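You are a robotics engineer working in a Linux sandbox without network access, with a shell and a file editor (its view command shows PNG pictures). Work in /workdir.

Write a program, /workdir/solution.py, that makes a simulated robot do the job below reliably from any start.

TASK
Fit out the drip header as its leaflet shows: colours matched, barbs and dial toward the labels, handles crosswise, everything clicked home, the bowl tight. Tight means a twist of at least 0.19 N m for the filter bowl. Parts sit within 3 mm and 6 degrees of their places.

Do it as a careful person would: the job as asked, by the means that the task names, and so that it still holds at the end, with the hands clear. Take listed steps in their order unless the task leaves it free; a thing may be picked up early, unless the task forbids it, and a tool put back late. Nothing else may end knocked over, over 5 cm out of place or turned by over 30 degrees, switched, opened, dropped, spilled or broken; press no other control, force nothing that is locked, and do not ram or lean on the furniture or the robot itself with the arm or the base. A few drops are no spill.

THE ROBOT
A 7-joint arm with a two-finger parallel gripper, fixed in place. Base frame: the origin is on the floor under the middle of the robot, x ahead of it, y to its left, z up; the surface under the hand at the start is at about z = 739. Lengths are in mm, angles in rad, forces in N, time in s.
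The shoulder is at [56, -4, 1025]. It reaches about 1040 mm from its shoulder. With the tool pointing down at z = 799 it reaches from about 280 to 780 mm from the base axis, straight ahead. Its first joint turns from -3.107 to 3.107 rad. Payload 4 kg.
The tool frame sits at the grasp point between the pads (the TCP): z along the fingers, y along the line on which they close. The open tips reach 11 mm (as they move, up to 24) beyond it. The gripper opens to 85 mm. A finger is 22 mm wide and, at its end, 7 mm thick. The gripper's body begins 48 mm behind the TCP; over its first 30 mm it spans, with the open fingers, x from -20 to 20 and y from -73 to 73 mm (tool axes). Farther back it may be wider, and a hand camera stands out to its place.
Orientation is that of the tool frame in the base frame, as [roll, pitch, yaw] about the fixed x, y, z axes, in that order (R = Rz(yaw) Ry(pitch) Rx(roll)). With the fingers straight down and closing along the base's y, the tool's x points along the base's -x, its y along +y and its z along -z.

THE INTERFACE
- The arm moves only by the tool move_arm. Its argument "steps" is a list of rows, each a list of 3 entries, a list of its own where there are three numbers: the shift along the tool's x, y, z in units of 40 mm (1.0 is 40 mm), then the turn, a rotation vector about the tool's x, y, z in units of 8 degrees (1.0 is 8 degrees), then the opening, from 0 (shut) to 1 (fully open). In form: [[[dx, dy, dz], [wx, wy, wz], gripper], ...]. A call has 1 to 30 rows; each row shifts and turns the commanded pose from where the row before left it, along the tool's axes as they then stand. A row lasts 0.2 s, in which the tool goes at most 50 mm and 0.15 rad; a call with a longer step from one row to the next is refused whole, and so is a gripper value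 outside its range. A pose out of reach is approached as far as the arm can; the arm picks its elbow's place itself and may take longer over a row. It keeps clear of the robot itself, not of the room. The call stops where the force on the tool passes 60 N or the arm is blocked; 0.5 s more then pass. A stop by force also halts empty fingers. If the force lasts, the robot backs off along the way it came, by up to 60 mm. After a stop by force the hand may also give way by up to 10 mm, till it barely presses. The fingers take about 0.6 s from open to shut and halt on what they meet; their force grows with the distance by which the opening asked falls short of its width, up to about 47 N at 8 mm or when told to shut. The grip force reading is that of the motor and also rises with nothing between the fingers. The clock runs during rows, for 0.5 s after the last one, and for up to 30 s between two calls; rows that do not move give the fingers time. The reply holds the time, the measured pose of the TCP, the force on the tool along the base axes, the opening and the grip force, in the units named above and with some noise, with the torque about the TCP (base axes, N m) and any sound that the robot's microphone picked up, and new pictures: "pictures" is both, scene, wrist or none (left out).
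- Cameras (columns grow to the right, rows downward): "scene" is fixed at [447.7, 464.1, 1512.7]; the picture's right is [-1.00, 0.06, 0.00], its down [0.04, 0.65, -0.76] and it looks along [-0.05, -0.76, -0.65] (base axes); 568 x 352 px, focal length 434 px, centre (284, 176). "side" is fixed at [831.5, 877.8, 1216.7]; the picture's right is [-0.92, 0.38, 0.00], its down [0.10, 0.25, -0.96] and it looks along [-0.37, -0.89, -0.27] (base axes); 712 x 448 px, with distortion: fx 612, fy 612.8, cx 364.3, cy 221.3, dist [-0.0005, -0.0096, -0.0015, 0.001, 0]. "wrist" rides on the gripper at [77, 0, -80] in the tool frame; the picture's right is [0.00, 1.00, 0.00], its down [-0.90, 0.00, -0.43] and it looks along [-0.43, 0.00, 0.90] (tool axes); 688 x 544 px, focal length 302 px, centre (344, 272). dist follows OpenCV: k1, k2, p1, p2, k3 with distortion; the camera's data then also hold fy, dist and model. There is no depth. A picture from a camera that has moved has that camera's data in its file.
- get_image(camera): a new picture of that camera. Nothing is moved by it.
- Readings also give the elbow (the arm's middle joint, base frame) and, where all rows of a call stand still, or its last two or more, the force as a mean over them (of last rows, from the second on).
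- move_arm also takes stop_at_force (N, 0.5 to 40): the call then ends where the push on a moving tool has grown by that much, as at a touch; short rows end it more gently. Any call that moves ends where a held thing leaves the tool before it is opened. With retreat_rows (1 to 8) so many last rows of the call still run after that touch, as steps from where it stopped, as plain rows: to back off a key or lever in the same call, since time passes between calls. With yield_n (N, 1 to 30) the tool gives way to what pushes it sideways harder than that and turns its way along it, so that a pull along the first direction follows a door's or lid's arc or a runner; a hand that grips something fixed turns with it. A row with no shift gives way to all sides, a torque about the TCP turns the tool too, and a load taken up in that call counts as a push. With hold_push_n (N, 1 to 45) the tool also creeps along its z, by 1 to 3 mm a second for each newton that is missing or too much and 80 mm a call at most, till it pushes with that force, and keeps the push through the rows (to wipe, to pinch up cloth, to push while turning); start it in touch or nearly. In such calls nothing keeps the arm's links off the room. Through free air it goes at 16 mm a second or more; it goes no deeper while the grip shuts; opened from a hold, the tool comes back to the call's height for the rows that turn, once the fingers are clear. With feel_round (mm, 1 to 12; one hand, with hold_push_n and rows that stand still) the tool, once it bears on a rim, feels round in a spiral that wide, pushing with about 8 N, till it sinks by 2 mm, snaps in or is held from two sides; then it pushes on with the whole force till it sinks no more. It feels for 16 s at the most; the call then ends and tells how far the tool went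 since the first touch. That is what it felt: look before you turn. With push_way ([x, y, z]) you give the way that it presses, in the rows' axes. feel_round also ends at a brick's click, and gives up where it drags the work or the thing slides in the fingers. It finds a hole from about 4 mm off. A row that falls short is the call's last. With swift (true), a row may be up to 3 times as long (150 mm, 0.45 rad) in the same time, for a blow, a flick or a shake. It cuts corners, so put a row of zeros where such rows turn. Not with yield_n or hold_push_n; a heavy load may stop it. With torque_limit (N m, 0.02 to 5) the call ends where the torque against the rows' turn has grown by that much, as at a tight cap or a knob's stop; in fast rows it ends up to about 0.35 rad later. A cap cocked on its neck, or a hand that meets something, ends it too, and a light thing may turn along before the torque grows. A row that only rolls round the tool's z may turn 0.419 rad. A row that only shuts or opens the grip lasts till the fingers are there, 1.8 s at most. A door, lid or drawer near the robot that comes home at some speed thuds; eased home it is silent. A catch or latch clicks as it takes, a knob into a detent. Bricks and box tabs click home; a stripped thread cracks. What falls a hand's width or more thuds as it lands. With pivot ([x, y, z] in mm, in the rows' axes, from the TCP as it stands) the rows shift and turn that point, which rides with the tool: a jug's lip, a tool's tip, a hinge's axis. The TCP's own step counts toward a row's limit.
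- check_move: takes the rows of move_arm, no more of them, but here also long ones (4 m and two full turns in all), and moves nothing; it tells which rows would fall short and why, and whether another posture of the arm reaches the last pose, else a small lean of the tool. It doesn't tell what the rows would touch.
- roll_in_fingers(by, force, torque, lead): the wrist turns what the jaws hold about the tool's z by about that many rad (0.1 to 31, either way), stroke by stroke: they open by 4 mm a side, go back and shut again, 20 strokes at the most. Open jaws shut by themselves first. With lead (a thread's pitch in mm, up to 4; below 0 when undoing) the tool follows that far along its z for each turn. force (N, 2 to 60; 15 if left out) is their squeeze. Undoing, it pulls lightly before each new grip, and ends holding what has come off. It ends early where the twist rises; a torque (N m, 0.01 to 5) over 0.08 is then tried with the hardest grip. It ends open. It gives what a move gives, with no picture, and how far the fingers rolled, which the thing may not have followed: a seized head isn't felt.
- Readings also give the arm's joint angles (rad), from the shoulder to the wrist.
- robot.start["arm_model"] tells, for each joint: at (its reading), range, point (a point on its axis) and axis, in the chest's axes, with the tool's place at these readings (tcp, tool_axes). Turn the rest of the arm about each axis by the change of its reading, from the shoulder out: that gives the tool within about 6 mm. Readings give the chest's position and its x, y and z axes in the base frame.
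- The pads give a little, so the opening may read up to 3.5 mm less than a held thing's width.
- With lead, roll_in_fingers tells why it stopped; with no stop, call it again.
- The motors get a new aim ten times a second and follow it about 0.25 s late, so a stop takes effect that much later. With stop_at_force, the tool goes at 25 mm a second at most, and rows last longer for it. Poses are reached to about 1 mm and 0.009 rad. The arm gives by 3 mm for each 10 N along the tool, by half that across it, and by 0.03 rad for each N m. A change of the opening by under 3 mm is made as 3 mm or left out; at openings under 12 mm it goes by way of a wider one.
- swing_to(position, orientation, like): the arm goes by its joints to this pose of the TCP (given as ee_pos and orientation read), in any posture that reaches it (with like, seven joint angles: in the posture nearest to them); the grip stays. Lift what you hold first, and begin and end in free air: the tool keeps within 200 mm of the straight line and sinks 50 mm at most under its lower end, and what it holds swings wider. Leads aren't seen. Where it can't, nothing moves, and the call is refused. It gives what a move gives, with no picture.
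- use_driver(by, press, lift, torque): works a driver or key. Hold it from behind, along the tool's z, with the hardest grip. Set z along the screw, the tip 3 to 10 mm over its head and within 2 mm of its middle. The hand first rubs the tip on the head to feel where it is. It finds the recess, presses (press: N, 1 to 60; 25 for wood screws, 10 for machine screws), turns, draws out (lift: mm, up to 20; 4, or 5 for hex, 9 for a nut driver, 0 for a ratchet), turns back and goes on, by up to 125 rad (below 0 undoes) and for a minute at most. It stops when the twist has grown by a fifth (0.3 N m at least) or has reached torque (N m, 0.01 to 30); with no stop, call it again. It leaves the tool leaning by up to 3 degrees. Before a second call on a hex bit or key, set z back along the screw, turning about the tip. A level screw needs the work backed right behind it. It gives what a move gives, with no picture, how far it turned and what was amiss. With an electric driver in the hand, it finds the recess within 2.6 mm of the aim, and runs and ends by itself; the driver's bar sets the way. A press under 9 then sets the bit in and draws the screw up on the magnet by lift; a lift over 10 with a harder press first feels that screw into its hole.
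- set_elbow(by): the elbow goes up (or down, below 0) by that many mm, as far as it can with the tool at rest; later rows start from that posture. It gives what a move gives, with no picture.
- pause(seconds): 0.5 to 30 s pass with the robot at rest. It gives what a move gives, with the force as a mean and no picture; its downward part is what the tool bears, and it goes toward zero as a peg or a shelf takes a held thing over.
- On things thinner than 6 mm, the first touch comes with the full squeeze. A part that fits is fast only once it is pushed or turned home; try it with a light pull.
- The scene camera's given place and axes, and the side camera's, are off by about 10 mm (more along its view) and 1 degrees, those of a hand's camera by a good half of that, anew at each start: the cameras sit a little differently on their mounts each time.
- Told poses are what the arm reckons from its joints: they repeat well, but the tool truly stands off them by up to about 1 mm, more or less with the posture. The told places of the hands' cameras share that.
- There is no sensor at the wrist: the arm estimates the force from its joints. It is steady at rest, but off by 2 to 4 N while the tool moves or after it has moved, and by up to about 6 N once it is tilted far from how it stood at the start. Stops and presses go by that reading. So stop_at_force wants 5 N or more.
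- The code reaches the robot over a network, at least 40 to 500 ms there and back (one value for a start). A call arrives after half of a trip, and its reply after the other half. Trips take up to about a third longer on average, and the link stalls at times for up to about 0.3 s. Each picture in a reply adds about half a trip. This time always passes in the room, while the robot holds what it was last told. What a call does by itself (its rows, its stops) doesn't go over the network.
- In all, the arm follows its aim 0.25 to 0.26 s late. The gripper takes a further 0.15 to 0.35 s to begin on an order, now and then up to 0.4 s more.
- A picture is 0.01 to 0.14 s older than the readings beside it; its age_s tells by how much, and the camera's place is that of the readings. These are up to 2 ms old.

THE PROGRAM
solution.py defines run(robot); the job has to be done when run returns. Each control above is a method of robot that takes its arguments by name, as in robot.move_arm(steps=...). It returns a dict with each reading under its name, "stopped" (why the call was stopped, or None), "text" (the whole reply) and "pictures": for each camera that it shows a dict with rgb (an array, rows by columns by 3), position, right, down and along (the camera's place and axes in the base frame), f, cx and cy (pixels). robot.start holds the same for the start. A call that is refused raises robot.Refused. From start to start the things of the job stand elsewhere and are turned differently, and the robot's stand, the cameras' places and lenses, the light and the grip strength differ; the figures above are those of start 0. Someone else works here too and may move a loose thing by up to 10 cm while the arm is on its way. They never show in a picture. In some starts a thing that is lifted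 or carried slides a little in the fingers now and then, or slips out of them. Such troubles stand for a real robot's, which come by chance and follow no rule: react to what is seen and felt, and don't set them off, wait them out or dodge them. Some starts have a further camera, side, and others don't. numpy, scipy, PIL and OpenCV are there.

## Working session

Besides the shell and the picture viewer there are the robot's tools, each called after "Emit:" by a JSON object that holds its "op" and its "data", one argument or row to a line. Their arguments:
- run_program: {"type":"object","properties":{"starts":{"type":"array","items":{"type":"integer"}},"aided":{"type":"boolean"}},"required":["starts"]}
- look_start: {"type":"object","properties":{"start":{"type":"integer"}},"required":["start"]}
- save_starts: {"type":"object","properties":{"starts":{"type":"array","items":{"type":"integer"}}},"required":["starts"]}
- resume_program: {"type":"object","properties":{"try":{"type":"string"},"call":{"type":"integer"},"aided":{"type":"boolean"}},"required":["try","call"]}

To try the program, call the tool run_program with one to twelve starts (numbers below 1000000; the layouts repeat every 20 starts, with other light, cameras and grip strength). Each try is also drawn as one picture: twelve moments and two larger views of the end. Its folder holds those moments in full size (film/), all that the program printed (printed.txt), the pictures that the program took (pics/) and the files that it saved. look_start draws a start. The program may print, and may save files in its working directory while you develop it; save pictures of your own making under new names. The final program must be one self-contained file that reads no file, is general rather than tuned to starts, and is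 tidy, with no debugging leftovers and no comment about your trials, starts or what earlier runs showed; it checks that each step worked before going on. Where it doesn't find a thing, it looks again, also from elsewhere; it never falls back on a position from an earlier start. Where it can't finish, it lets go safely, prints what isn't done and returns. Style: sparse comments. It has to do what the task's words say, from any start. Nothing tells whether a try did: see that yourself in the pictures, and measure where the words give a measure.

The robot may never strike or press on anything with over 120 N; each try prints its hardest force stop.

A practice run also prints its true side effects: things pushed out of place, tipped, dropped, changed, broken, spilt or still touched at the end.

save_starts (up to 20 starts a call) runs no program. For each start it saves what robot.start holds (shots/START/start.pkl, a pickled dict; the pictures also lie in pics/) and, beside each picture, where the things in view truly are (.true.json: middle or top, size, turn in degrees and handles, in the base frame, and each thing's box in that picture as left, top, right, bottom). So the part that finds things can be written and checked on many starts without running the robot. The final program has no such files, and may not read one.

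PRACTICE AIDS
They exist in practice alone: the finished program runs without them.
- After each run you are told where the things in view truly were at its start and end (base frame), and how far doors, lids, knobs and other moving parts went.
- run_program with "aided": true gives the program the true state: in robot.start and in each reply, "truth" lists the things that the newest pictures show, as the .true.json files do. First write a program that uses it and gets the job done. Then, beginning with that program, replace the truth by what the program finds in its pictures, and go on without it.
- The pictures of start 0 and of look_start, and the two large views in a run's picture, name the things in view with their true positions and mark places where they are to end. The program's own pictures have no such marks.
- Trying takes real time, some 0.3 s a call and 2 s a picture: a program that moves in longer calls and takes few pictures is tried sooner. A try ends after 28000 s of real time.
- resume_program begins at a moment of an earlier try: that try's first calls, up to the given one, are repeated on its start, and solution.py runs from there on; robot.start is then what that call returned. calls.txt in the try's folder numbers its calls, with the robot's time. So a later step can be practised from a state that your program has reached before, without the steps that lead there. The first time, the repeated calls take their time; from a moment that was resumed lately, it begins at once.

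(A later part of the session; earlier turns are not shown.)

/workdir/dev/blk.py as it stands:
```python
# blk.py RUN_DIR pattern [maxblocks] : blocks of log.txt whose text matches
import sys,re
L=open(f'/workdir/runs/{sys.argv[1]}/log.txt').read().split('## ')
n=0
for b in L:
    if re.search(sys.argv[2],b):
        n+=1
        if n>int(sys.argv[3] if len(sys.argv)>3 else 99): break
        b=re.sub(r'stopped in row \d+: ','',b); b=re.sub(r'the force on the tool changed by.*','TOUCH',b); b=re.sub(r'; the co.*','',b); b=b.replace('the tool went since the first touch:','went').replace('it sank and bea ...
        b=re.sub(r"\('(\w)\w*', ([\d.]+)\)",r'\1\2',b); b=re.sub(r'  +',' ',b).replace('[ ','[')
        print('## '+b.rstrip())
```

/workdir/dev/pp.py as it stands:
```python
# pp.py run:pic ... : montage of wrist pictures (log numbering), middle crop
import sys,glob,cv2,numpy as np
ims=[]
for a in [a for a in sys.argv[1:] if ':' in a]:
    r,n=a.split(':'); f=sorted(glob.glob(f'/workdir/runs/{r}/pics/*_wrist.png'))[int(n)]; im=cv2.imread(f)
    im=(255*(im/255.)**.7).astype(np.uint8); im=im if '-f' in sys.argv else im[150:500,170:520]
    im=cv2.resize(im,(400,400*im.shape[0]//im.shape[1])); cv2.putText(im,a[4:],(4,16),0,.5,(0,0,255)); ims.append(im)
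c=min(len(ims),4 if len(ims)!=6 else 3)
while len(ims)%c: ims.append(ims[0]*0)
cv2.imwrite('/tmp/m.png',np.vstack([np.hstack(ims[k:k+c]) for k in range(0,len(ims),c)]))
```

```bash
cd /workdir; python3 dev/blk.py 022_start72 "red handle" | cut -c1-200 | grep -v "^ c[0-9].*h[0-9]"; echo; python3 dev/blk.py 022_start68 "green handle" | cut -c1-200 | grep -v "^ c[0-9].*h[0-9]"; echo;  python3 dev/blk.py 022_start70 "red tap" | cut -c1-200
```

```text
## red handle c498 t946 pic89 cpu64
 plan red handle F4.0 0/0 w40 tcp[0. 0. 29.2] open58 up1.00 cpu0.2
 hover pic90 moved [-0.8 -0.1 -0. ] apart 0.8 score 0.86 [err [0.6 0.3 0.4] true [389.8 23.4 7.9] yaw 127 tilt 0] 
 down pic91 moved [-0. -0.4 -0. ] apart 0.4 score 0.88 [err [0.6 -0.1 0.4] true [389.8 23.4 7.9] yaw 127 tilt 0] 
 c509 t962 tcp [386. 31.6 40.6] F [-1. 1. 6.] gap 12.8 stops so far: 1, the hardest at 65 N | the force on the tool passed its limit at 65 N (the readings are from after the stop)
 TROUBLE <run_path>.Trouble: the fingers missed the red handle @ ['new', 'advance', 'carry_out', 'new', 'pick']
## green handle c511 t967 pic91 cpu65
 STUDY red handle pic92-94 t994 cpu2 0.87>0.88 [391. 28.2 -0.7] rv[0.1 -0. 127.7] up1.00 apart 5 [err [0.2 0.7 -0.1] true [390.8 27.5 7.9] yaw 128 tilt 0]
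 plan green handle F1.7 0/0 w16 tcp[0. 0. 28.9] open34 up1.00 cpu0.1
 hover pic95 moved [-0.9 -0. -0. ] apart 0.9 score 0.85 [err [-0.5 -0.5 0.4] true [463.3 -138.4 7.9] yaw 171 tilt 0] 
 down pic96 moved [0. -0.4 -0. ] apart 0.4 score 0.73 [err [-0.4 -0.9 0.4] true [463.3 -138.4 7.9] yaw 171 tilt 0] 
 picked gap 15.5 edges 294
 hold pic98 [err [-0.8 0.1 -0.3] true [195.9 -0. 168.9] yaw -179 tilt 0]
 in foot 111.2
 let go -1.1
 measure pic101 0.86 [195.7 -0.4 110. ] rv[-0. 0. -179.7] [err [-0.2 -0.3 -0.3] true [195.9 -0. 118.9] yaw -179 tilt 0]
 -> green handle home True fitted True
## red handle c606 t1138 pic115 cpu72
 plan red handle F5.9 15/15 w16 tcp[-7.2 0. 35.2] open34 up1.00 cpu0.3
 hover pic116 moved [0.6 -1.1 -0. ] apart 1.3 score 0.92 [err [0.8 -0.4 -0.1] true [390.8 27.5 7.9] yaw 128 tilt 0] 
 down pic117 moved [0.1 -0.1 0. ] apart 0.1 score 0.89 [err [0.9 -0.5 -0.1] true [390.8 27.5 7.9] yaw 128 tilt 0] 
 picked gap 15.5 edges 225
 hold pic119 [err [-0.5 0.5 -1.2] true [131.9 -0.2 170.9] yaw 0 tilt 0]
 in foot 110.5
 let go -1.7
 measure pic122 0.84 [131.4 -0.5 108.9] rv[0. 0. -0.4] [err [-0.5 -0.3 -1.5] true [131.9 -0.2 118.9] yaw 0 tilt 0]
 -> red handle home True fitted True

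## green handle c570 t1089 pic113 cpu81
 plan green handle F1.9 0/0 w16 tcp[0. 0. 28.9] open34 up1.00 cpu0.1
 hover pic114 moved [-0.1 -0.1 -0. ] apart 0.2 score 0.84 [err [0.1 -0.4 0.4] true [401.7 74.9 8.1] yaw 86 tilt 0] 
 down pic115 moved [0. 0. 0.] apart 0.0 score -0.57 [err [-65.7 -75.5 0.4] true [467.6 150. 8.1] yaw 86 tilt 0] 
 TROUBLE <run_path>.Trouble: the fingers missed the green handle @ ['new', 'advance', 'carry_out', 'new', 'pick']
## yellow handle c582 t1114 pic115 cpu82
 STUDY green handle pic116-118 t1140 cpu1 0.86>0.86 [467.6 149. -0.5] rv[0. 0. 86.2] up1.00 apart 99 [err [0. -0.9 -0.1] true [467.6 150. 8.1] yaw 86 tilt 0]
 plan yellow handle F2.4 0/0 w40 tcp[0. 0. 29.2] open58 up1.00 cpu0.2
 hover pic119 moved [-0.1 0.1 -0. ] apart 0.4 score 0.84 [err [0. 0.1 -0.1] true [346.7 71.8 8.1] yaw -165 tilt 0] 
 down pic120 moved [0.1 0. -0. ] apart 0.2 score 0.89 [err [0.1 0.1 -0.1] true [346.7 71.8 8.1] yaw -165 tilt 0] 
 picked gap 39.9 edges 273
 hold pic122 [err [-0.2 -0.3 -1. ] true [259.8 -0.4 170.1] yaw -179 tilt 0]
 in foot 110.7
 let go -2.2
 measure pic125 0.86 [260.2 -0.2 109.2] rv[-0. 0. -179.8] [err [0.4 -0.8 -1.4] true [259.8 0.6 119.1] yaw -180 tilt 0]
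 -> yellow handle home True fitted True
## green handle c649 t1240 pic132 cpu87
 plan green handle F2.0 0/0 w16 tcp[0. 0. 28.9] open34 up1.00 cpu0.2
 hover pic133 moved [0.7 -0. -0. ] apart 0.7 score 0.84 [err [0.7 -0.9 -0.1] true [467.6 150. 8.1] yaw 86 tilt 0] 
 down pic134 moved [-0.4 0.1 -0. ] apart 0.5 score 0.70 [err [0.4 -0.9 -0.1] true [467.6 150. 8.1] yaw 86 tilt 0] 
 picked gap 15.6 edges 251
 hold pic136 [err [0. 0.2 -0.8] true [195.8 -0.5 170.1] yaw -1 tilt 0]
 in foot 110.9
 let go -1.3
 measure pic139 0.85 [195.9 -0.1 109.6] rv[0. 0. -1.7] [err [0.1 -0.6 -1. ] true [195.8 0.5 119.1] yaw -1 tilt 0]
 -> green handle home True fitted True

## red tap c216 t361 pic34 cpu34
 plan red tap s4.3 45/45 w34 tcp[11.9 3.3 29.4] open52 up-0.00 cpu0.4
 hover pic35 moved [0.1 0.5 -1. ] apart 1.8 score 0.85 [err [-0.3 0.1 -0.4] true [477.6 -142. 14.1] yaw 155 tilt 90] 
 down pic36 moved [0.7 0.1 -0.1] apart 1.2 score 0.82 [err [0.3 0.1 -0.9] true [477.6 -142. 14.1] yaw 155 tilt 90] 
 picked gap 32.7 edges 296
 hold pic38 [err [0.7 0.1 -0.6] true [395.6 -141. 80.1] yaw -150 tilt 1]
 let go -0.2
## red tap c235 t398 pic38 cpu35
 plan red tap F0.9 0/0 w34 tcp[0. 0. 30.5] open52 up1.00 cpu0.3
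 hover pic39 moved [-1.3 -1.1 -0.1] apart 1.9 score 0.83 [err [-1.4 -0. 0.4] true [394.6 -142. 30.1] yaw -150 tilt 0] 
 down pic40 moved [-0. -0.7 -0.2] apart 0.7 score 0.81 [err [-1.4 -0.6 0.2] true [394.6 -142. 30.1] yaw -150 tilt 0] 
 picked gap 33.8 edges 297
 hold pic42 [err [0.7 0.3 -0.6] true [130.6 -11. 148.1] yaw -1 tilt 0]
 c257 t433 s8 foot [131.7 -0.3 71.6] F [-1. 0. -1.] gap 33.8 TOUCH
 NOT in foot 71.5
 c258 t450 h11 f3 foot [131.7 -0.3 69.3] F [3. -1. 5.] gap 33.8 went [-0.6, -0.2, -2.3]
 NOT in foot 69.2
 c259 t452 h5 foot [131.7 -0.3 69.3] F [3. -1. 5.] gap 33.8 
 hold pic43 SLID [-0.8 0. -0.1] [0. -8.6 0. ] [err [1.1 0.8 -1.3] true [129.6 -17. 130.1] yaw -2 tilt 8]
 c264 t460 s8 foot [131.4 0.1 71.1] F [1. 1. -2.] gap 33.8 TOUCH
 NOT in foot 71.0
 c265 t478 h11 f6 foot [130.8 -3. 70.3] F [3. -4. 7.] gap 33.8 went [-3.4, 0.9, -0.8]
 NOT in foot 70.2
 c266 t480 h5 foot [130.7 -3. 70.3] F [4. -4. 5.] gap 33.8 
 hold pic44 SLID [0.2 0. 0.9] [0. -8.6 0. ] [err [1.1 0.4 -2.2] true [125.6 -21. 133.1] yaw -5 tilt 2]
 TROUBLE <run_path>.Trouble: the red tap does not go in @ ['new', 'advance', 'carry_out', 'enter']
 hold pic45 SLID [0.2 0. 0.9] [0. -8.6 0. ] [err [1. 0.5 -2.8] true [125.6 -21. 139.1] yaw -5 tilt 2]
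 hold pic46 SLID [1.2 0. -1.1] [0. -8.6 0. ] [err [0. -1.8 -0.6] true [88.6 -238. 83.1] yaw -95 tilt 1]
 let go -0.2
## red tap c461 t839 pic83 cpu60
 plan red tap F1.1 0/0 w34 tcp[0. 0. 37.] open52 up1.00 cpu0.4
 hover pic84 moved [-1.4 -0.2 -0.1] apart 2.0 score 0.82 [err [-0.7 -1.6 0.4] true [88.6 -238. 30.1] yaw -95 tilt 0] 
 down pic85 moved [0.5 -0.1 -0.3] apart 0.8 score 0.79 [err [-0.2 -1.8 0.1] true [88.6 -238. 30.1] yaw -95 tilt 0] 
 picked gap 33.8 edges 267
 hold pic87 [err [0.6 -0.4 -1.1] true [130.6 -11. 148.1] yaw -2 tilt 0]
 c477 t870 s8 foot [131.1 0.7 71.7] F [-1. 1. -1.] gap 33.8 TOUCH
 NOT in foot 71.5
 c478 t876 h11 f3 foot [133.5 1.7 59. ] F [-1. 1. 1.] gap 33.8 went [0.8, -2.7, -12.7] | SANK
 in foot 58.8
 c479 t878 h20 foot [132.9 1.9 57.2] F [-4. -1. 19.] gap 33.8 heard: snap
 c480 t879 h5 foot [132.8 1.9 57.1] F [-2. 0. 4.] gap 33.8 
 let go -1.9
 measure pic90 0.89 [132.7 -0.2 58.1] rv[-0. -0. -2.5] [err [-0.4 -1.9 -0.5] true [132.6 -9. 89.1] yaw -2 tilt 0]
 -> red tap home True fitted True
```

```bash
cd /workdir; sed -n 1,30p src/30_header.py; sed -n '503,512p' runs/022_start72/calls.txt; python3 dev/pp.py 022_start72:90 022_start72:91 022_start72:92 022_start72:93 022_start70:42 022_start70:43 022_start70:44 022_start70:87
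```

```text
# The header's frame lies on the table under the filter head: x along the pipe to the outlets, y away from the labels.
BOARD_TOP = 15.0
GAUGE_X = 68.0
OUTLET_X = (132.0, 196.0, 260.0, 324.0)
LABELS = [(x, -60.0, 28.0, 13.0) for x in OUTLET_X] + [(0.0, -60.0, 28.0, 10.0)]
ALONG_PIPE = pose(t=(0, 0, 35)) @ turn(np.pi / 2, EY)
HEADER = [box((-63, 362), (-76.5, 41.5), (0, BOARD_TOP), 'wood'),
          rod(18.5, -63, -42, 'blue', 12).at(ALONG_PIPE), rod(18.5, -42, 362, 'black', 12).at(ALONG_PIPE),
          rod(26, BOARD_TOP, 59, 'black', 16), rod(22, 59, 70, 'black', 16),
          rod(11, 50, 71, 'yellow', 12).at(pose(t=(GAUGE_X, 0, 0)))]
HEADER += [rod(radius, 40, top, 'black', 12).at(pose(t=(x, 0, 0))) for x in OUTLET_X for radius, top in ((18, 59), (12, 73))]
HEADER += [box((x - 5, x + 5), (-22, 22), (BOARD_TOP, 46), 'grey') for x in (42, 164, 292)]


def label_points(label, inset, count=5):
    x, y, half_x, half_y = label
    grid = np.array(list(itertools.product(np.linspace(-1, 1, count), (-1, 0, 1))))
    return np.column_stack([grid * [half_x - inset, half_y - inset] + [x, y], np.full(len(grid), BOARD_TOP)])


def spot_header(view):
    """A rough pose of the header and the colours of its labels, or None."""
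    patches = []
    for colour in COLOURS:
        closed = cv2.morphologyEx(view.mask(colour).astype(np.uint8), cv2.MORPH_CLOSE, np.ones((3, 3)))
        for pixels in view.blobs(closed, 60):
            flat = view.on_level(pixels, TABLE + BOARD_TOP)
            if 35 < max(cv2.minAreaRect(flat[:, :2].astype(np.float32))[1]) < 75:
503 957.0 s move_arm
504 958.1 s move_arm
505 959.1 s move_arm
506 959.4 s get_image
507 960.6 s move_arm
508 962.0 s move_arm
509 963.8 s move_arm
510 966.6 s move_arm
511 970.5 s swing_to
512 974.1 s swing_to
```

View /tmp/m.png

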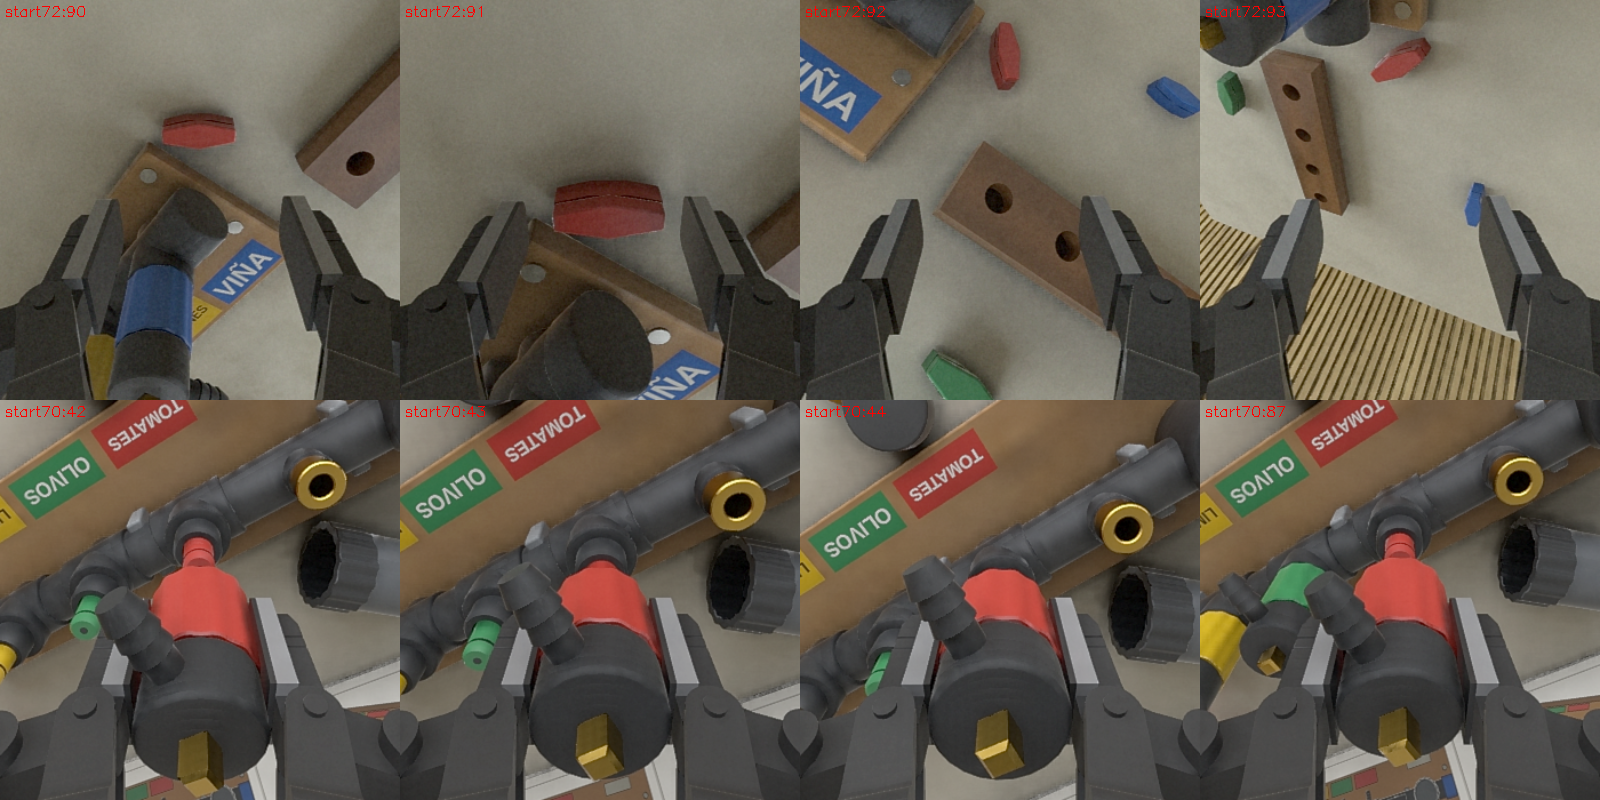

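```bash
cd /workdir && ls && wc -l src/*.py
```

```text
dev
pics
runs
shots
solution.py
src
src_v1
src_v2
src_v3
src_v4
src_v5
start0
state_0.pkl
    96 src/00_base.py
    83 src/10_arm.py
    63 src/12_move.py
    50 src/15_solid.py
    56 src/16_hand.py
   159 src/20_view.py
   113 src/25_fit.py
   114 src/30_header.py
   233 src/35_parts.py
   343 src/40_scene.py
    52 src/45_slide.py
    79 src/50_grasp.py
   113 src/55_pilot.py
    96 src/60_survey.py
   179 src/65_plan.py
   431 src/70_job.py
  2260 total
```

```bash
cd /workdir && cat src/00_base.py src/10_arm.py src/12_move.py src/15_solid.py src/16_hand.py src/20_view.py
```

```text
"""Fits out the drip header: cartridges, taps, handles, gauge, spine, disc pack and bowl, in the leaflet's order.

Lengths are in mm and angles in rad. A pose is a 4x4 matrix in the base frame unless it says otherwise.
"""
import collections
import contextlib
import functools
import itertools

import cv2
import numpy as np
from scipy.linalg import block_diag
from scipy.ndimage import maximum_filter
from scipy.spatial import ConvexHull
from scipy.spatial.distance import cdist
from scipy.spatial.transform import Rotation

EX, EY, EZ = np.eye(3)
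DEG = np.pi / 180
TABLE = 739.0


class Trouble(Exception):
    """A step did not work."""


class Stuck(Trouble):
    """There is no step left to try."""


def unit(v):
    v = np.asarray(v, float)
    return v / np.maximum(np.linalg.norm(v, axis=-1, keepdims=True), 1e-9)


def rot(vector):
    return cv2.Rodrigues(np.asarray(vector, float))[0]


def rotvec(R):
    return cv2.Rodrigues(np.ascontiguousarray(R))[0][:, 0]


def pose(R=None, t=(0, 0, 0)):
    T = np.eye(4)
    T[:3, 3] = t
    if R is not None:
        T[:3, :3] = R
    return T


def inv(T):
    return pose(T[:3, :3].T, -T[:3, :3].T @ T[:3, 3])


def apply(T, points):
    return np.asarray(points, float) @ T[:3, :3].T + T[:3, 3]


def shifted(T, by):
    return pose(T[:3, :3], T[:3, 3] + by)


def turn(angle, axis=EZ):
    return pose(rot(angle * np.asarray(axis, float)))


def nudge(six):
    return pose(rot(six[3:]), six[:3])


def between(A, B, share):
    return pose(rot(share * rotvec(B[:3, :3] @ A[:3, :3].T)) @ A[:3, :3], A[:3, 3] + share * (B[:3, 3] - A[:3, 3]))


def wrap(angle, period=2 * np.pi):
    return (angle + period / 2) % period - period / 2


def heading(v):
    return float(np.arctan2(v[1], v[0]))


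def level(angle):
    return np.array([np.cos(angle), np.sin(angle), 0.0])


def angle_between(a, b):
    return float(np.arccos(np.clip(unit(a) @ unit(b), -1, 1)))


def frame(z, y, t=(0, 0, 0)):
    """The pose with this z axis whose y axis lies nearest to the one given."""
    z = unit(z)
    x = unit(np.cross(y, z))
    return pose(np.column_stack([x, np.cross(z, x), z]), t)


class Kinematics:
    """The arm's joints: where a posture puts the tool, and the postures that reach a tool pose."""
    UPPER, FORE, HAND = 420.8, 314.3, 309.5
    SWIVELS = np.linspace(-0.9, 0.9, 7)

    def __init__(self, start):
        model = start['arm_model']
        chest = pose(np.array(start['chest axes']).T, start['chest position'])
        self.rest = np.array(model['at'])
        self.range = np.array(model['range'])
        self.points = apply(chest, model['point'])
        self.axes = unit(np.array(model['axis']) @ chest[:3, :3].T)
        self.tool = chest @ pose(np.array(model['tool_axes']).T, model['tcp'])
        self.shoulder = np.array([*self.points[0, :2], self.points[1, 2]])

    def chain(self, q):
        """The tool's pose and its Jacobian, in metres and rad."""
        T, points, axes = np.eye(4), [], []
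        for point, axis, change in zip(self.points, self.axes, q - self.rest):
            points.append(apply(T, point))
            axes.append(T[:3, :3] @ axis)
            R = rot(axis * change)
            T = T @ pose(R, point - R @ point)
        T = T @ self.tool
        return T, np.hstack([np.cross(axes, T[:3, 3] - points) / 1000, axes]).T

    def forward(self, q):
        return self.chain(q)[0]

    def track(self, q, goal):
        """The posture that a straight move from this one ends in, or None where it can't be made."""
        for _ in range(40):
            T, J = self.chain(q)
            error = np.concatenate([(goal[:3, 3] - T[:3, 3]) / 1000, rotvec(goal[:3, :3] @ T[:3, :3].T)])
            if np.abs(error).max() < 3e-4:
                return q if q[3] > 0.14 else None
            step = J.T @ np.linalg.solve(J @ J.T + 1e-6 * np.eye(6), error)
            q = q + step * min(1, 0.15 / np.abs(step).max())
            if (q < self.range[:, 0]).any() or (q > self.range[:, 1]).any():
                return None
        return None

    def postures(self, poses):
        """For each pose, rough joint angles at each swivel of the elbow and either way of the wrist, and their strain."""
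        line = poses[:, None, :3, 3] - self.HAND * poses[:, None, :3, 2] - self.shoulder
        reach = np.linalg.norm(line, axis=-1, keepdims=True)
        along, span = line / reach, reach.clip(120, self.UPPER + self.FORE - 0.1)
        up = unit(EZ - along * along[..., 2:])
        a = (self.UPPER ** 2 - self.FORE ** 2 + span ** 2) / (2 * span)
        out = np.cos(self.SWIVELS)[:, None] * up + np.sin(self.SWIVELS)[:, None] * np.cross(along, up)
        upper = (a * along + np.sqrt(self.UPPER ** 2 - a ** 2) * out) / self.UPPER
        ahead = np.where((upper * along)[..., :2].sum(-1) < 0, -1, 1)
        q1, q2 = np.arctan2(ahead * upper[..., 1], ahead * upper[..., 0]), ahead * np.arccos(upper[..., 2].clip(-1, 1))
        R = self._zy(q1, q2)
        fore = np.einsum('...ji,...j->...i', R, unit(line - self.UPPER * upper))
        q3, q4 = -np.arctan2(fore[..., 1], fore[..., 0]), np.arccos(fore[..., 2].clip(-1, 1))
        M = (R @ self._zy(-q3, q4)).swapaxes(-1, -2) @ (poses[:, None, :3, :3] * [-1, -1, 1])
        q5, q7 = -np.arctan2(M[..., 1, 2], M[..., 0, 2]), -np.arctan2(M[..., 2, 1], -M[..., 2, 0])
        q6 = np.arccos(M[..., 2, 2].clip(-1, 1))
        q = np.concatenate([np.stack([q1, q2, q3, q4, q5, q6, q7], -1),
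                            np.stack([q1, q2, q3, q4, wrap(q5 + np.pi), -q6, wrap(q7 + np.pi)], -1)], 1)
        margin = np.minimum(q - self.range[:, 0], self.range[:, 1] - q).min(-1)
        reach, singular = reach[..., 0], np.exp(-(q[..., 5] / 0.3) ** 2) * np.sin(q[..., 4]) ** 2
        strain = (0.5 * np.tile(self.SWIVELS, 2) ** 2 + 0.05 * (q[..., 4] ** 2 + q[..., 2] ** 2) + 0.02 * q[..., 6] ** 2
                  + 12 * np.maximum(0.35 - margin, 0) ** 2 + np.maximum(reach - 710, 0) / 15 + 2 * singular)
        return q, np.where((margin > 0.04) & (reach < self.UPPER + self.FORE - 2), strain, np.inf)

    def easiest(self, *poses):
        """The least strained posture for the first pose from which straight moves reach the others, or None."""
        q, strain = self.postures(np.array(poses))
        worst = strain.max(0)
        for k in np.argsort(worst)[:np.isfinite(worst).sum()]:
            joints = self.track(q[0, k], poses[0])
            if joints is not None and all(self.track(joints, T) is not None for T in poses[1:]):
                return joints
        return None

    @staticmethod
    def _zy(a, b):
        ca, sa, cb, sb = np.cos(a), np.sin(a), np.cos(b), np.sin(b)
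        return np.stack([ca * cb, -sa, ca * sb, sa * cb, ca, sa * sb, -sb, 0 * a, cb], -1).reshape(*a.shape, 3, 3)


class Arm:
    """Sends moves to the robot and keeps its newest readings."""

    def __init__(self, robot):
        self.robot, self.model = robot, Kinematics(robot.start)
        self.opening, self.clicked = 1.0, False
        self.note(robot.start)

    def note(self, reply):
        self.tool = pose(Rotation.from_euler('xyz', reply['orientation']).as_matrix(), reply['ee_pos'])
        self.joints, self.gap = np.array(reply['joint angles']), reply['finger_gap']
        self.force, self.torque = np.array(reply['wrist_force']), np.array(reply['ft_torque'])
        self.stopped, self.text = reply.get('stopped'), reply.get('text', '')
        self.clicked |= any(line.startswith('heard') and ('snap' in line or 'click' in line) for line in self.text.splitlines())

    def call(self, name, **arguments):
        try:
            self.note(getattr(self.robot, name)(**arguments))
        except self.robot.Refused as refusal:
            raise Trouble(f'the robot refused a move: {refusal}') from refusal

    def follow(self, poses, **options):
        """Goes through these poses, one row each; False if the move was cut short."""
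        steps = [inv(a) @ b for a, b in zip([self.tool, *poses], poses)]
        if max(np.linalg.norm(rotvec(T[:3, :3])) for T in steps) > 0.145:
            return self.follow([T for a, b in zip([self.tool, *poses], poses) for T in (between(a, b, 0.5), b)], **options)
        rows = [[(T[:3, 3] / 40).tolist(), (rotvec(T[:3, :3]) / (8 * DEG)).tolist(), self.opening] for T in steps]
        for first in range(0, len(rows), 30):
            self.call('move_arm', steps=rows[first:first + 30], pictures='none', **options)
            if self.stopped:
                return False
        return True

    def line(self, goal, stride=25.0, **options):
        step = inv(self.tool) @ goal
        count = int(max(np.linalg.norm(step[:3, 3]) / stride, np.linalg.norm(rotvec(step[:3, :3])) / 0.1)) + 1
        return self.follow([between(self.tool, goal, (k + 1) / count) for k in range(count)], **options)

    def rise(self, height, stride=25.0):
        return self.line(shifted(self.tool, height * EZ), stride)

    def settle(self, goal, within=0.5):
        """Takes up what the joints' friction left of a move."""
        for _ in range(3):
            error = inv(self.tool) @ goal
            if np.linalg.norm(error[:3, 3]) < within and np.linalg.norm(rotvec(error[:3, :3])) < 0.012:
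                break
            self.line(goal)

    def rest(self, rows=1, **options):
        return self.follow([self.tool] * rows, **options)

    def set_gap(self, gap):
        self.opening = float(np.clip(gap / 85, 0, 1))
        self.rest()

    def swing(self, joints):
        T = self.model.forward(joints)
        self.call('swing_to', position=T[:3, 3].tolist(), like=joints.tolist(),
                  orientation=Rotation.from_matrix(T[:3, :3]).as_euler('xyz').tolist())
        return not self.stopped


class Solid:
    """A convex piece of one colour, kept as its corners and its face planes."""

    def __init__(self, corners, colour, planes=None):
        self.corners, self.colour = np.asarray(corners, float), colour
        self.planes = np.unique(ConvexHull(self.corners).equations.round(5), axis=0) if planes is None else planes
        self.middle = (self.corners.max(0) + self.corners.min(0)) / 2
        self.radius = np.linalg.norm(self.corners - self.middle, axis=1).max()

    def at(self, T):
        return Solid(apply(T, self.corners), self.colour, self.planes @ inv(T))

    def distance(self, points):
        """Never more than the true distance; below zero inside."""
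        return (points @ self.planes[:, :3].T + self.planes[:, 3]).max(-1)

    def may_hide(self, points, origin):
        return (np.vstack([points, origin]) @ self.planes[:, :3].T + self.planes[:, 3]).min(0).max() < -2

    def crossing(self, origin, points):
        """Where rays from the origin enter, in units of the way to each point; infinite for a miss."""
        slope = (points - origin) @ self.planes[:, :3].T
        height = self.planes[:, :3] @ origin + self.planes[:, 3]
        t = -height / np.where(np.abs(slope) < 1e-9, 1e-9, slope)
        enter, leave = np.where(slope < 0, t, 0).max(1), np.where(slope >= 0, t, np.inf).min(1)
        return np.where(enter < leave, enter, np.inf)


def box(x, y, z, colour):
    return Solid(list(itertools.product(x, y, z)), colour)


def lathe(profile, colour, sides=24, phase=0.0):
    """The solid swept by (radius, height) pairs round the z axis."""
    angles = phase + np.arange(sides) * 2 * np.pi / sides
    return Solid([(r * np.cos(a), r * np.sin(a), z) for r, z in profile for a in angles], colour)


def rod(radius, low, high, colour, sides=24, phase=0.0):
    return lathe([(radius, low), (radius, high)], colour, sides, phase)


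def placed(solids, T):
    return [solid.at(T) for solid in solids]


def middle_of(solids):
    return max(solids, key=lambda solid: solid.radius).middle


BODY = np.array([(0, y, -66, 20) for y in (-22, 0, 22)] + [(0, y, -88, 30) for y in (-16, 16)]
                + [(0, 0, z, 41) for z in (-112, -140, -170)] + [(0, 0, z, 50) for z in (-205, -245, -285, -310)]
                + [(80, y, -95, 23) for y in (-10, 10)] + [(55, 0, -110, 20), (-42, 0, -92, 19), (-42, 0, -108, 19)]
                + [(x, y, -148, 20) for x in (45, 63) for y in (-30, 0, 30)], float)
PALM = box((-32, 32), (-38, 38), (-90, -58), 'black')


def fingertip(gap):
    """How far the tips reach beyond the TCP."""
    return np.sqrt(56.7 ** 2 - (gap / 2 - 5.5) ** 2) - 32


def finger_shapes(gap):
    """The side view (y, z) of a finger and of its links, each with its half width."""
    y, z = gap / 2, fingertip(gap)
    pad = [(y, z), (y + 7, z), (y + 13, z - 6), (y + 13, z - 38), (y, z - 38)]
    links = [(y + 1, z - 43), (y + 13, z - 38), (y + 31, z - 44), (63 + gap / 10, -56 - gap / 4), (7, -77)]
    return (np.array(pad), 11), (np.array(links), 19)


@functools.cache
def finger_solids(gap):
    return [Solid([(x, side * y, z) for x in (-half, half) for y, z in shape], 'black')
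            for shape, half in finger_shapes(gap) for side in (-1, 1)]


@functools.cache
def hand_balls(gap):
    """Balls (x, y, z, radius) that cover the hand; the fingers are covered by bare points."""
    points = []
    for shape, half in finger_shapes(gap):
        for a, b in zip(shape, np.roll(shape, -1, 0)):
            edge = np.linspace(a, b, int(np.linalg.norm(b - a) / (0.65 * half)) + 1, endpoint=False)
            points += [(x, side * y, z, 0) for y, z in edge for x in np.linspace(-half, half, 4) for side in (-1, 1)]
    return np.vstack([points, BODY])


def balls_round(solids):
    return np.array([(*corner, 0) for solid in solids for corner in solid.corners[::1 + len(solid.corners) // 32]]
                    + [(*solid.middle, -solid.distance(solid.middle)) for solid in solids])


def clearance(T, balls, solids, enough=30.0):
    """The least distance from balls that ride on this pose to any of the solids."""
    centres, least = apply(T, balls[:, :3]), enough
    if not solids:
        return least
    middles, radii = np.array([s.middle for s in solids]), np.array([s.radius for s in solids])
    near = cdist(middles, centres) - balls[:, 3] - radii[:, None]
    for k in np.flatnonzero(near.min(1) < enough):
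        close = near[k] < least
        if close.any():
            least = min(least, (solids[k].distance(centres[close]) - balls[close, 3]).min())
    return least


MOUNT = pose(np.array([[0, -0.9021, -0.4314], [1, 0, 0], [0, -0.4314, 0.9021]]), (77.0, 0.0, -79.7))
COLOURS = ('red', 'green', 'yellow', 'blue')
# Weights on white-balanced RGB that are high on a material and low on what lies round it.
CONTRAST = {'red': (1, -0.5, -0.5), 'green': (-1, 1.5, -0.5), 'yellow': (0.3, 0.7, -1), 'blue': (-0.5, -0.5, 1),
            'orange': (1.2, -0.4, -0.8), 'wood': (2, -0.5, -1.5), 'black': (-0.45, -0.33, -0.2),
            'white': (0.2, 0.33, 0.45), 'pale': (0.2, 0.33, 0.45), 'grey': (-2.6, -0.3, 2.6)}
# Materials that can't be told apart where they meet. Pale is white that may lie in shade.
KIN = collections.defaultdict(tuple, {a: pair for pair in (('black', 'grey'), ('white', 'pale'), ('wood', 'orange')) for a in pair})


def alike(a, b):
    return a == b or a in KIN[b]


def fill(canvas, pixels, value):
    if len(pixels):
        cv2.fillConvexPoly(canvas, cv2.convexHull(np.rint(pixels.clip(-20000, 20000) * 8).astype(np.int32)), value, shift=3)


class View:
    """One picture of the hand camera, white-balanced on the table top."""

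    def __init__(self, picture, gap, eye, scene=None):
        told = pose(np.column_stack([picture['right'], picture['down'], picture['along']]), picture['position'])
        self.tool = told @ inv(MOUNT)
        self.gap, self.f, self.centre = gap, picture['f'], np.array([picture['cx'], picture['cy']]) - 0.5
        self.raw = picture['rgb']
        self.size = np.array(self.raw.shape[1::-1])
        self.set_eye(eye)
        self.balance(scene)

    def set_eye(self, eye):
        self.eye = eye
        self.camera = self.tool @ eye
        self.origin = self.camera[:3, 3]
        self.fingers = placed([*finger_solids(round(self.gap)), PALM], self.tool)
        self.hand = self.paint(self.fingers, 3)

    def balance(self, scene):
        """Divides the picture by a smooth one of the bare table."""
        logs = np.log(cv2.resize(self.raw, None, fx=1 / 8, fy=1 / 8, interpolation=cv2.INTER_AREA) + 0.5)
        v, u = np.meshgrid(*(np.linspace(-1, 1, n) for n in logs.shape[:2]), indexing='ij')
        terms = np.stack([1 + 0 * u, u, v, u * u, u * v, v * v], -1)
        pixels = (np.stack([u, v], -1) + 1) / 2 * (self.size - 8) + 4
        free = ~self.read(self.hand, pixels)
        if scene:
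            bare = scene.on_table(self.on_level(pixels, TABLE)) & ~self.read(self.paint(scene.solids(), 4), pixels)
            free &= bare | ((free & bare).sum() < 30)
        base = np.log(scene.white) if scene and scene.white is not None else np.median(logs[free & (scene is not None or v < 0.3)], 0)
        weights = np.zeros((6, 3))
        for tint, light in ((0.06, 0.6), (0.045, 0.5), (0.03, 0.4), (0.025, 0.3)):
            off = logs - base - terms @ weights
            plain = free & (np.abs(off - off.mean(-1, keepdims=True)).max(-1) < tint) & (np.abs(off.mean(-1)) < light)
            A = terms[plain]
            weights = np.linalg.solve(A.T @ A + np.diag([3, 15, 15, 40, 40, 40]), A.T @ (logs[plain] - base))
        field = np.exp(base + terms @ weights).astype(np.float32)
        self.white, self.masks = np.median(field[free], 0), {}
        self.image = cv2.GaussianBlur(self.raw / cv2.resize(field, tuple(self.size)), (0, 0), 0.6)

    def project(self, points, camera=None):
        camera = self.camera if camera is None else camera
        local = (np.asarray(points, float) - camera[:3, 3]) @ camera[:3, :3]
        return local[..., :2] / np.maximum(local[..., 2:], 5.0) * self.f + self.centre

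    def on_level(self, pixels, z):
        flat = (np.asarray(pixels, float) - self.centre) / self.f
        rays = flat @ self.camera[:3, :2].T + self.camera[:3, 2]
        return self.origin + rays * ((z - self.origin[2]) / np.minimum(rays[..., 2:], -0.02))

    def inside(self, pixels, border=3):
        return ((pixels >= border) & (pixels < self.size - 1 - border)).all(-1)

    def read(self, image, pixels):
        at = np.clip(np.rint(pixels), 0, self.size - 1).astype(int)
        return image[at[..., 1], at[..., 0]]

    def cast(self, solid):
        """Pixels whose hull is the picture of a solid, also of one that reaches behind the camera."""
        corners, depth = solid.corners, (solid.corners - self.origin) @ self.camera[:3, 2] - 15
        ahead = depth > 0
        if not ahead.all():
            share = (depth[ahead, None] / (depth[ahead, None] - depth[~ahead]))[..., None]
            corners = np.vstack([corners[ahead], *(corners[ahead, None] * (1 - share) + corners[~ahead] * share)])
        return self.project(corners)

    def paint(self, solids, grow=0):
        """The pixels that these solids cover."""
        canvas = np.zeros(self.raw.shape[:2], np.uint8)
        for solid in solids:
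            fill(canvas, self.cast(solid), 1)
        return cv2.dilate(canvas, np.ones((2 * grow + 1,) * 2)) > 0

    def mask(self, colour, loose=False):
        """Where a material plainly shows; if loose, where it may lie in glare or shade."""
        if not self.masks:
            hue, sat, value = cv2.split(cv2.cvtColor(cv2.GaussianBlur(self.image, (0, 0), 0.6), cv2.COLOR_RGB2HSV))
            vivid, cold = sat * value > 0.09, (hue > 185) & (hue < 260)
            red, green, yellow = (hue > 340) | (hue < 10), (hue > 105) & (hue < 175), (hue > 37) & (hue < 62)
            brown = (hue >= 10) & (hue <= 37)
            grey = cold & (sat > 0.06) & (sat <= 0.47) & (value < 1.3)
            black = (sat <= 0.47) & ((cold & (sat > 0.06) & (value < 0.85)) | (value < 0.27))
            white = (sat < 0.3) & ((cold & (sat > 0.045) & (value > 0.95)) | ((value > 1.3) & (cold | (sat < 0.06))))
            dull = grey | black | ((sat < 0.12) & (value < 0.7))
            masks = {'red': (red & (sat > 0.42) & vivid, red & (sat > 0.2)),
                     'green': (green & (sat > 0.25) & (sat * value > 0.06), (hue > 90) & (hue < 190) & (sat > 0.1)),
                     'yellow': (yellow & (sat > 0.46) & vivid, (hue > 30) & (hue < 66) & (sat > 0.27)),
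                     'blue': (cold & (sat > 0.47) & vivid, cold & (sat > 0.25)),
                     'orange': ((hue > 5) & (hue < 32) & (sat > 0.6) & vivid, (red | brown) & (sat > 0.3)),
                     'wood': (brown & (sat > 0.2) & (sat * value < 0.5), (red | (hue < 25)) & (sat > 0.07)),
                     'grey': (grey, dull), 'black': (black, dull),
                     'white': (white, (sat < 0.12) & cold), 'pale': (white, (sat < 0.22) | grey)}
            self.masks = {name: sure.view(np.uint8) + (sure | maybe | (value < 0.4)) for name, (sure, maybe) in masks.items()}
        return self.masks[colour] > 1 - loose

    def blobs(self, mask, least):
        """The pixels of each connected patch of at least this many."""
        count, labels, stats, _ = cv2.connectedComponentsWithStats(mask.astype(np.uint8), connectivity=8)
        found = []
        for k in np.flatnonzero(stats[1:count, 4] >= least) + 1:
            x, y, w, h = stats[k, :4]
            found.append(np.argwhere(labels[y:y + h, x:x + w] == k)[:, ::-1] + [x, y])
        return found

    def edges(self, pixels, normals, colour, reach):
        """Where the colour ends along each outward normal, and how sharply."""
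        steps = np.arange(-reach - 2, reach + 2.1, 0.5)
        along = normals[:, ::-1] * [1, -1]
        spots = (pixels[:, None] + normals[:, None] * steps[:, None]).astype(np.float32)
        profile = sum(cv2.remap(self.image, spots + (k * along[:, None]).astype(np.float32), None, cv2.INTER_LINEAR,
                                borderMode=cv2.BORDER_REPLICATE) for k in (-1.2, 0, 1.2)) @ CONTRAST[colour] / 3
        drop = (profile[:, :-6] + profile[:, 1:-5] + profile[:, 2:-4]
                - profile[:, 4:-2] - profile[:, 5:-1] - profile[:, 6:]) / 3
        steps = steps[3:-3]
        peak = np.zeros_like(drop, bool)
        peak[:, 1:-1] = (drop[:, 1:-1] >= drop[:, :-2]) & (drop[:, 1:-1] > drop[:, 2:])
        best = np.argmax(np.where(peak, drop * np.exp(-0.7 * (steps / reach) ** 2), -1), 1).clip(1, len(steps) - 2)
        rows = np.arange(len(best))
        before, top, after = (drop[rows, best + k] for k in (-1, 0, 1))
        fine = 0.25 * (after - before) / np.maximum(2 * top - before - after, 1e-6)
        return pixels + normals * (steps[best] + fine.clip(-0.5, 0.5))[:, None], np.where(peak[rows, best], top, 0)


def solve(residuals, x, doubt, scale):
    """A robust Gauss-Newton step for unknowns whose prior about zero has this covariance; returns the new one too."""
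    probe, prior = np.minimum(np.sqrt(np.diag(doubt)), 1.0) * 1e-3, np.linalg.inv(doubt)
    r, trust = residuals(x)
    J = np.column_stack([(residuals(x + step)[0] - r) / h for step, h in zip(np.diag(probe), probe)])
    change = np.zeros_like(x)
    for _ in range(4):
        weight = trust / (1 + ((r + J @ change) / scale) ** 2) ** 2
        H = J.T @ (J * weight[:, None]) + prior
        change = -np.linalg.solve(H, J.T @ (weight * r) + prior @ x)
    return x + change, np.linalg.inv(H)


def spread(*deviations):
    return np.diag(np.square(deviations))
```

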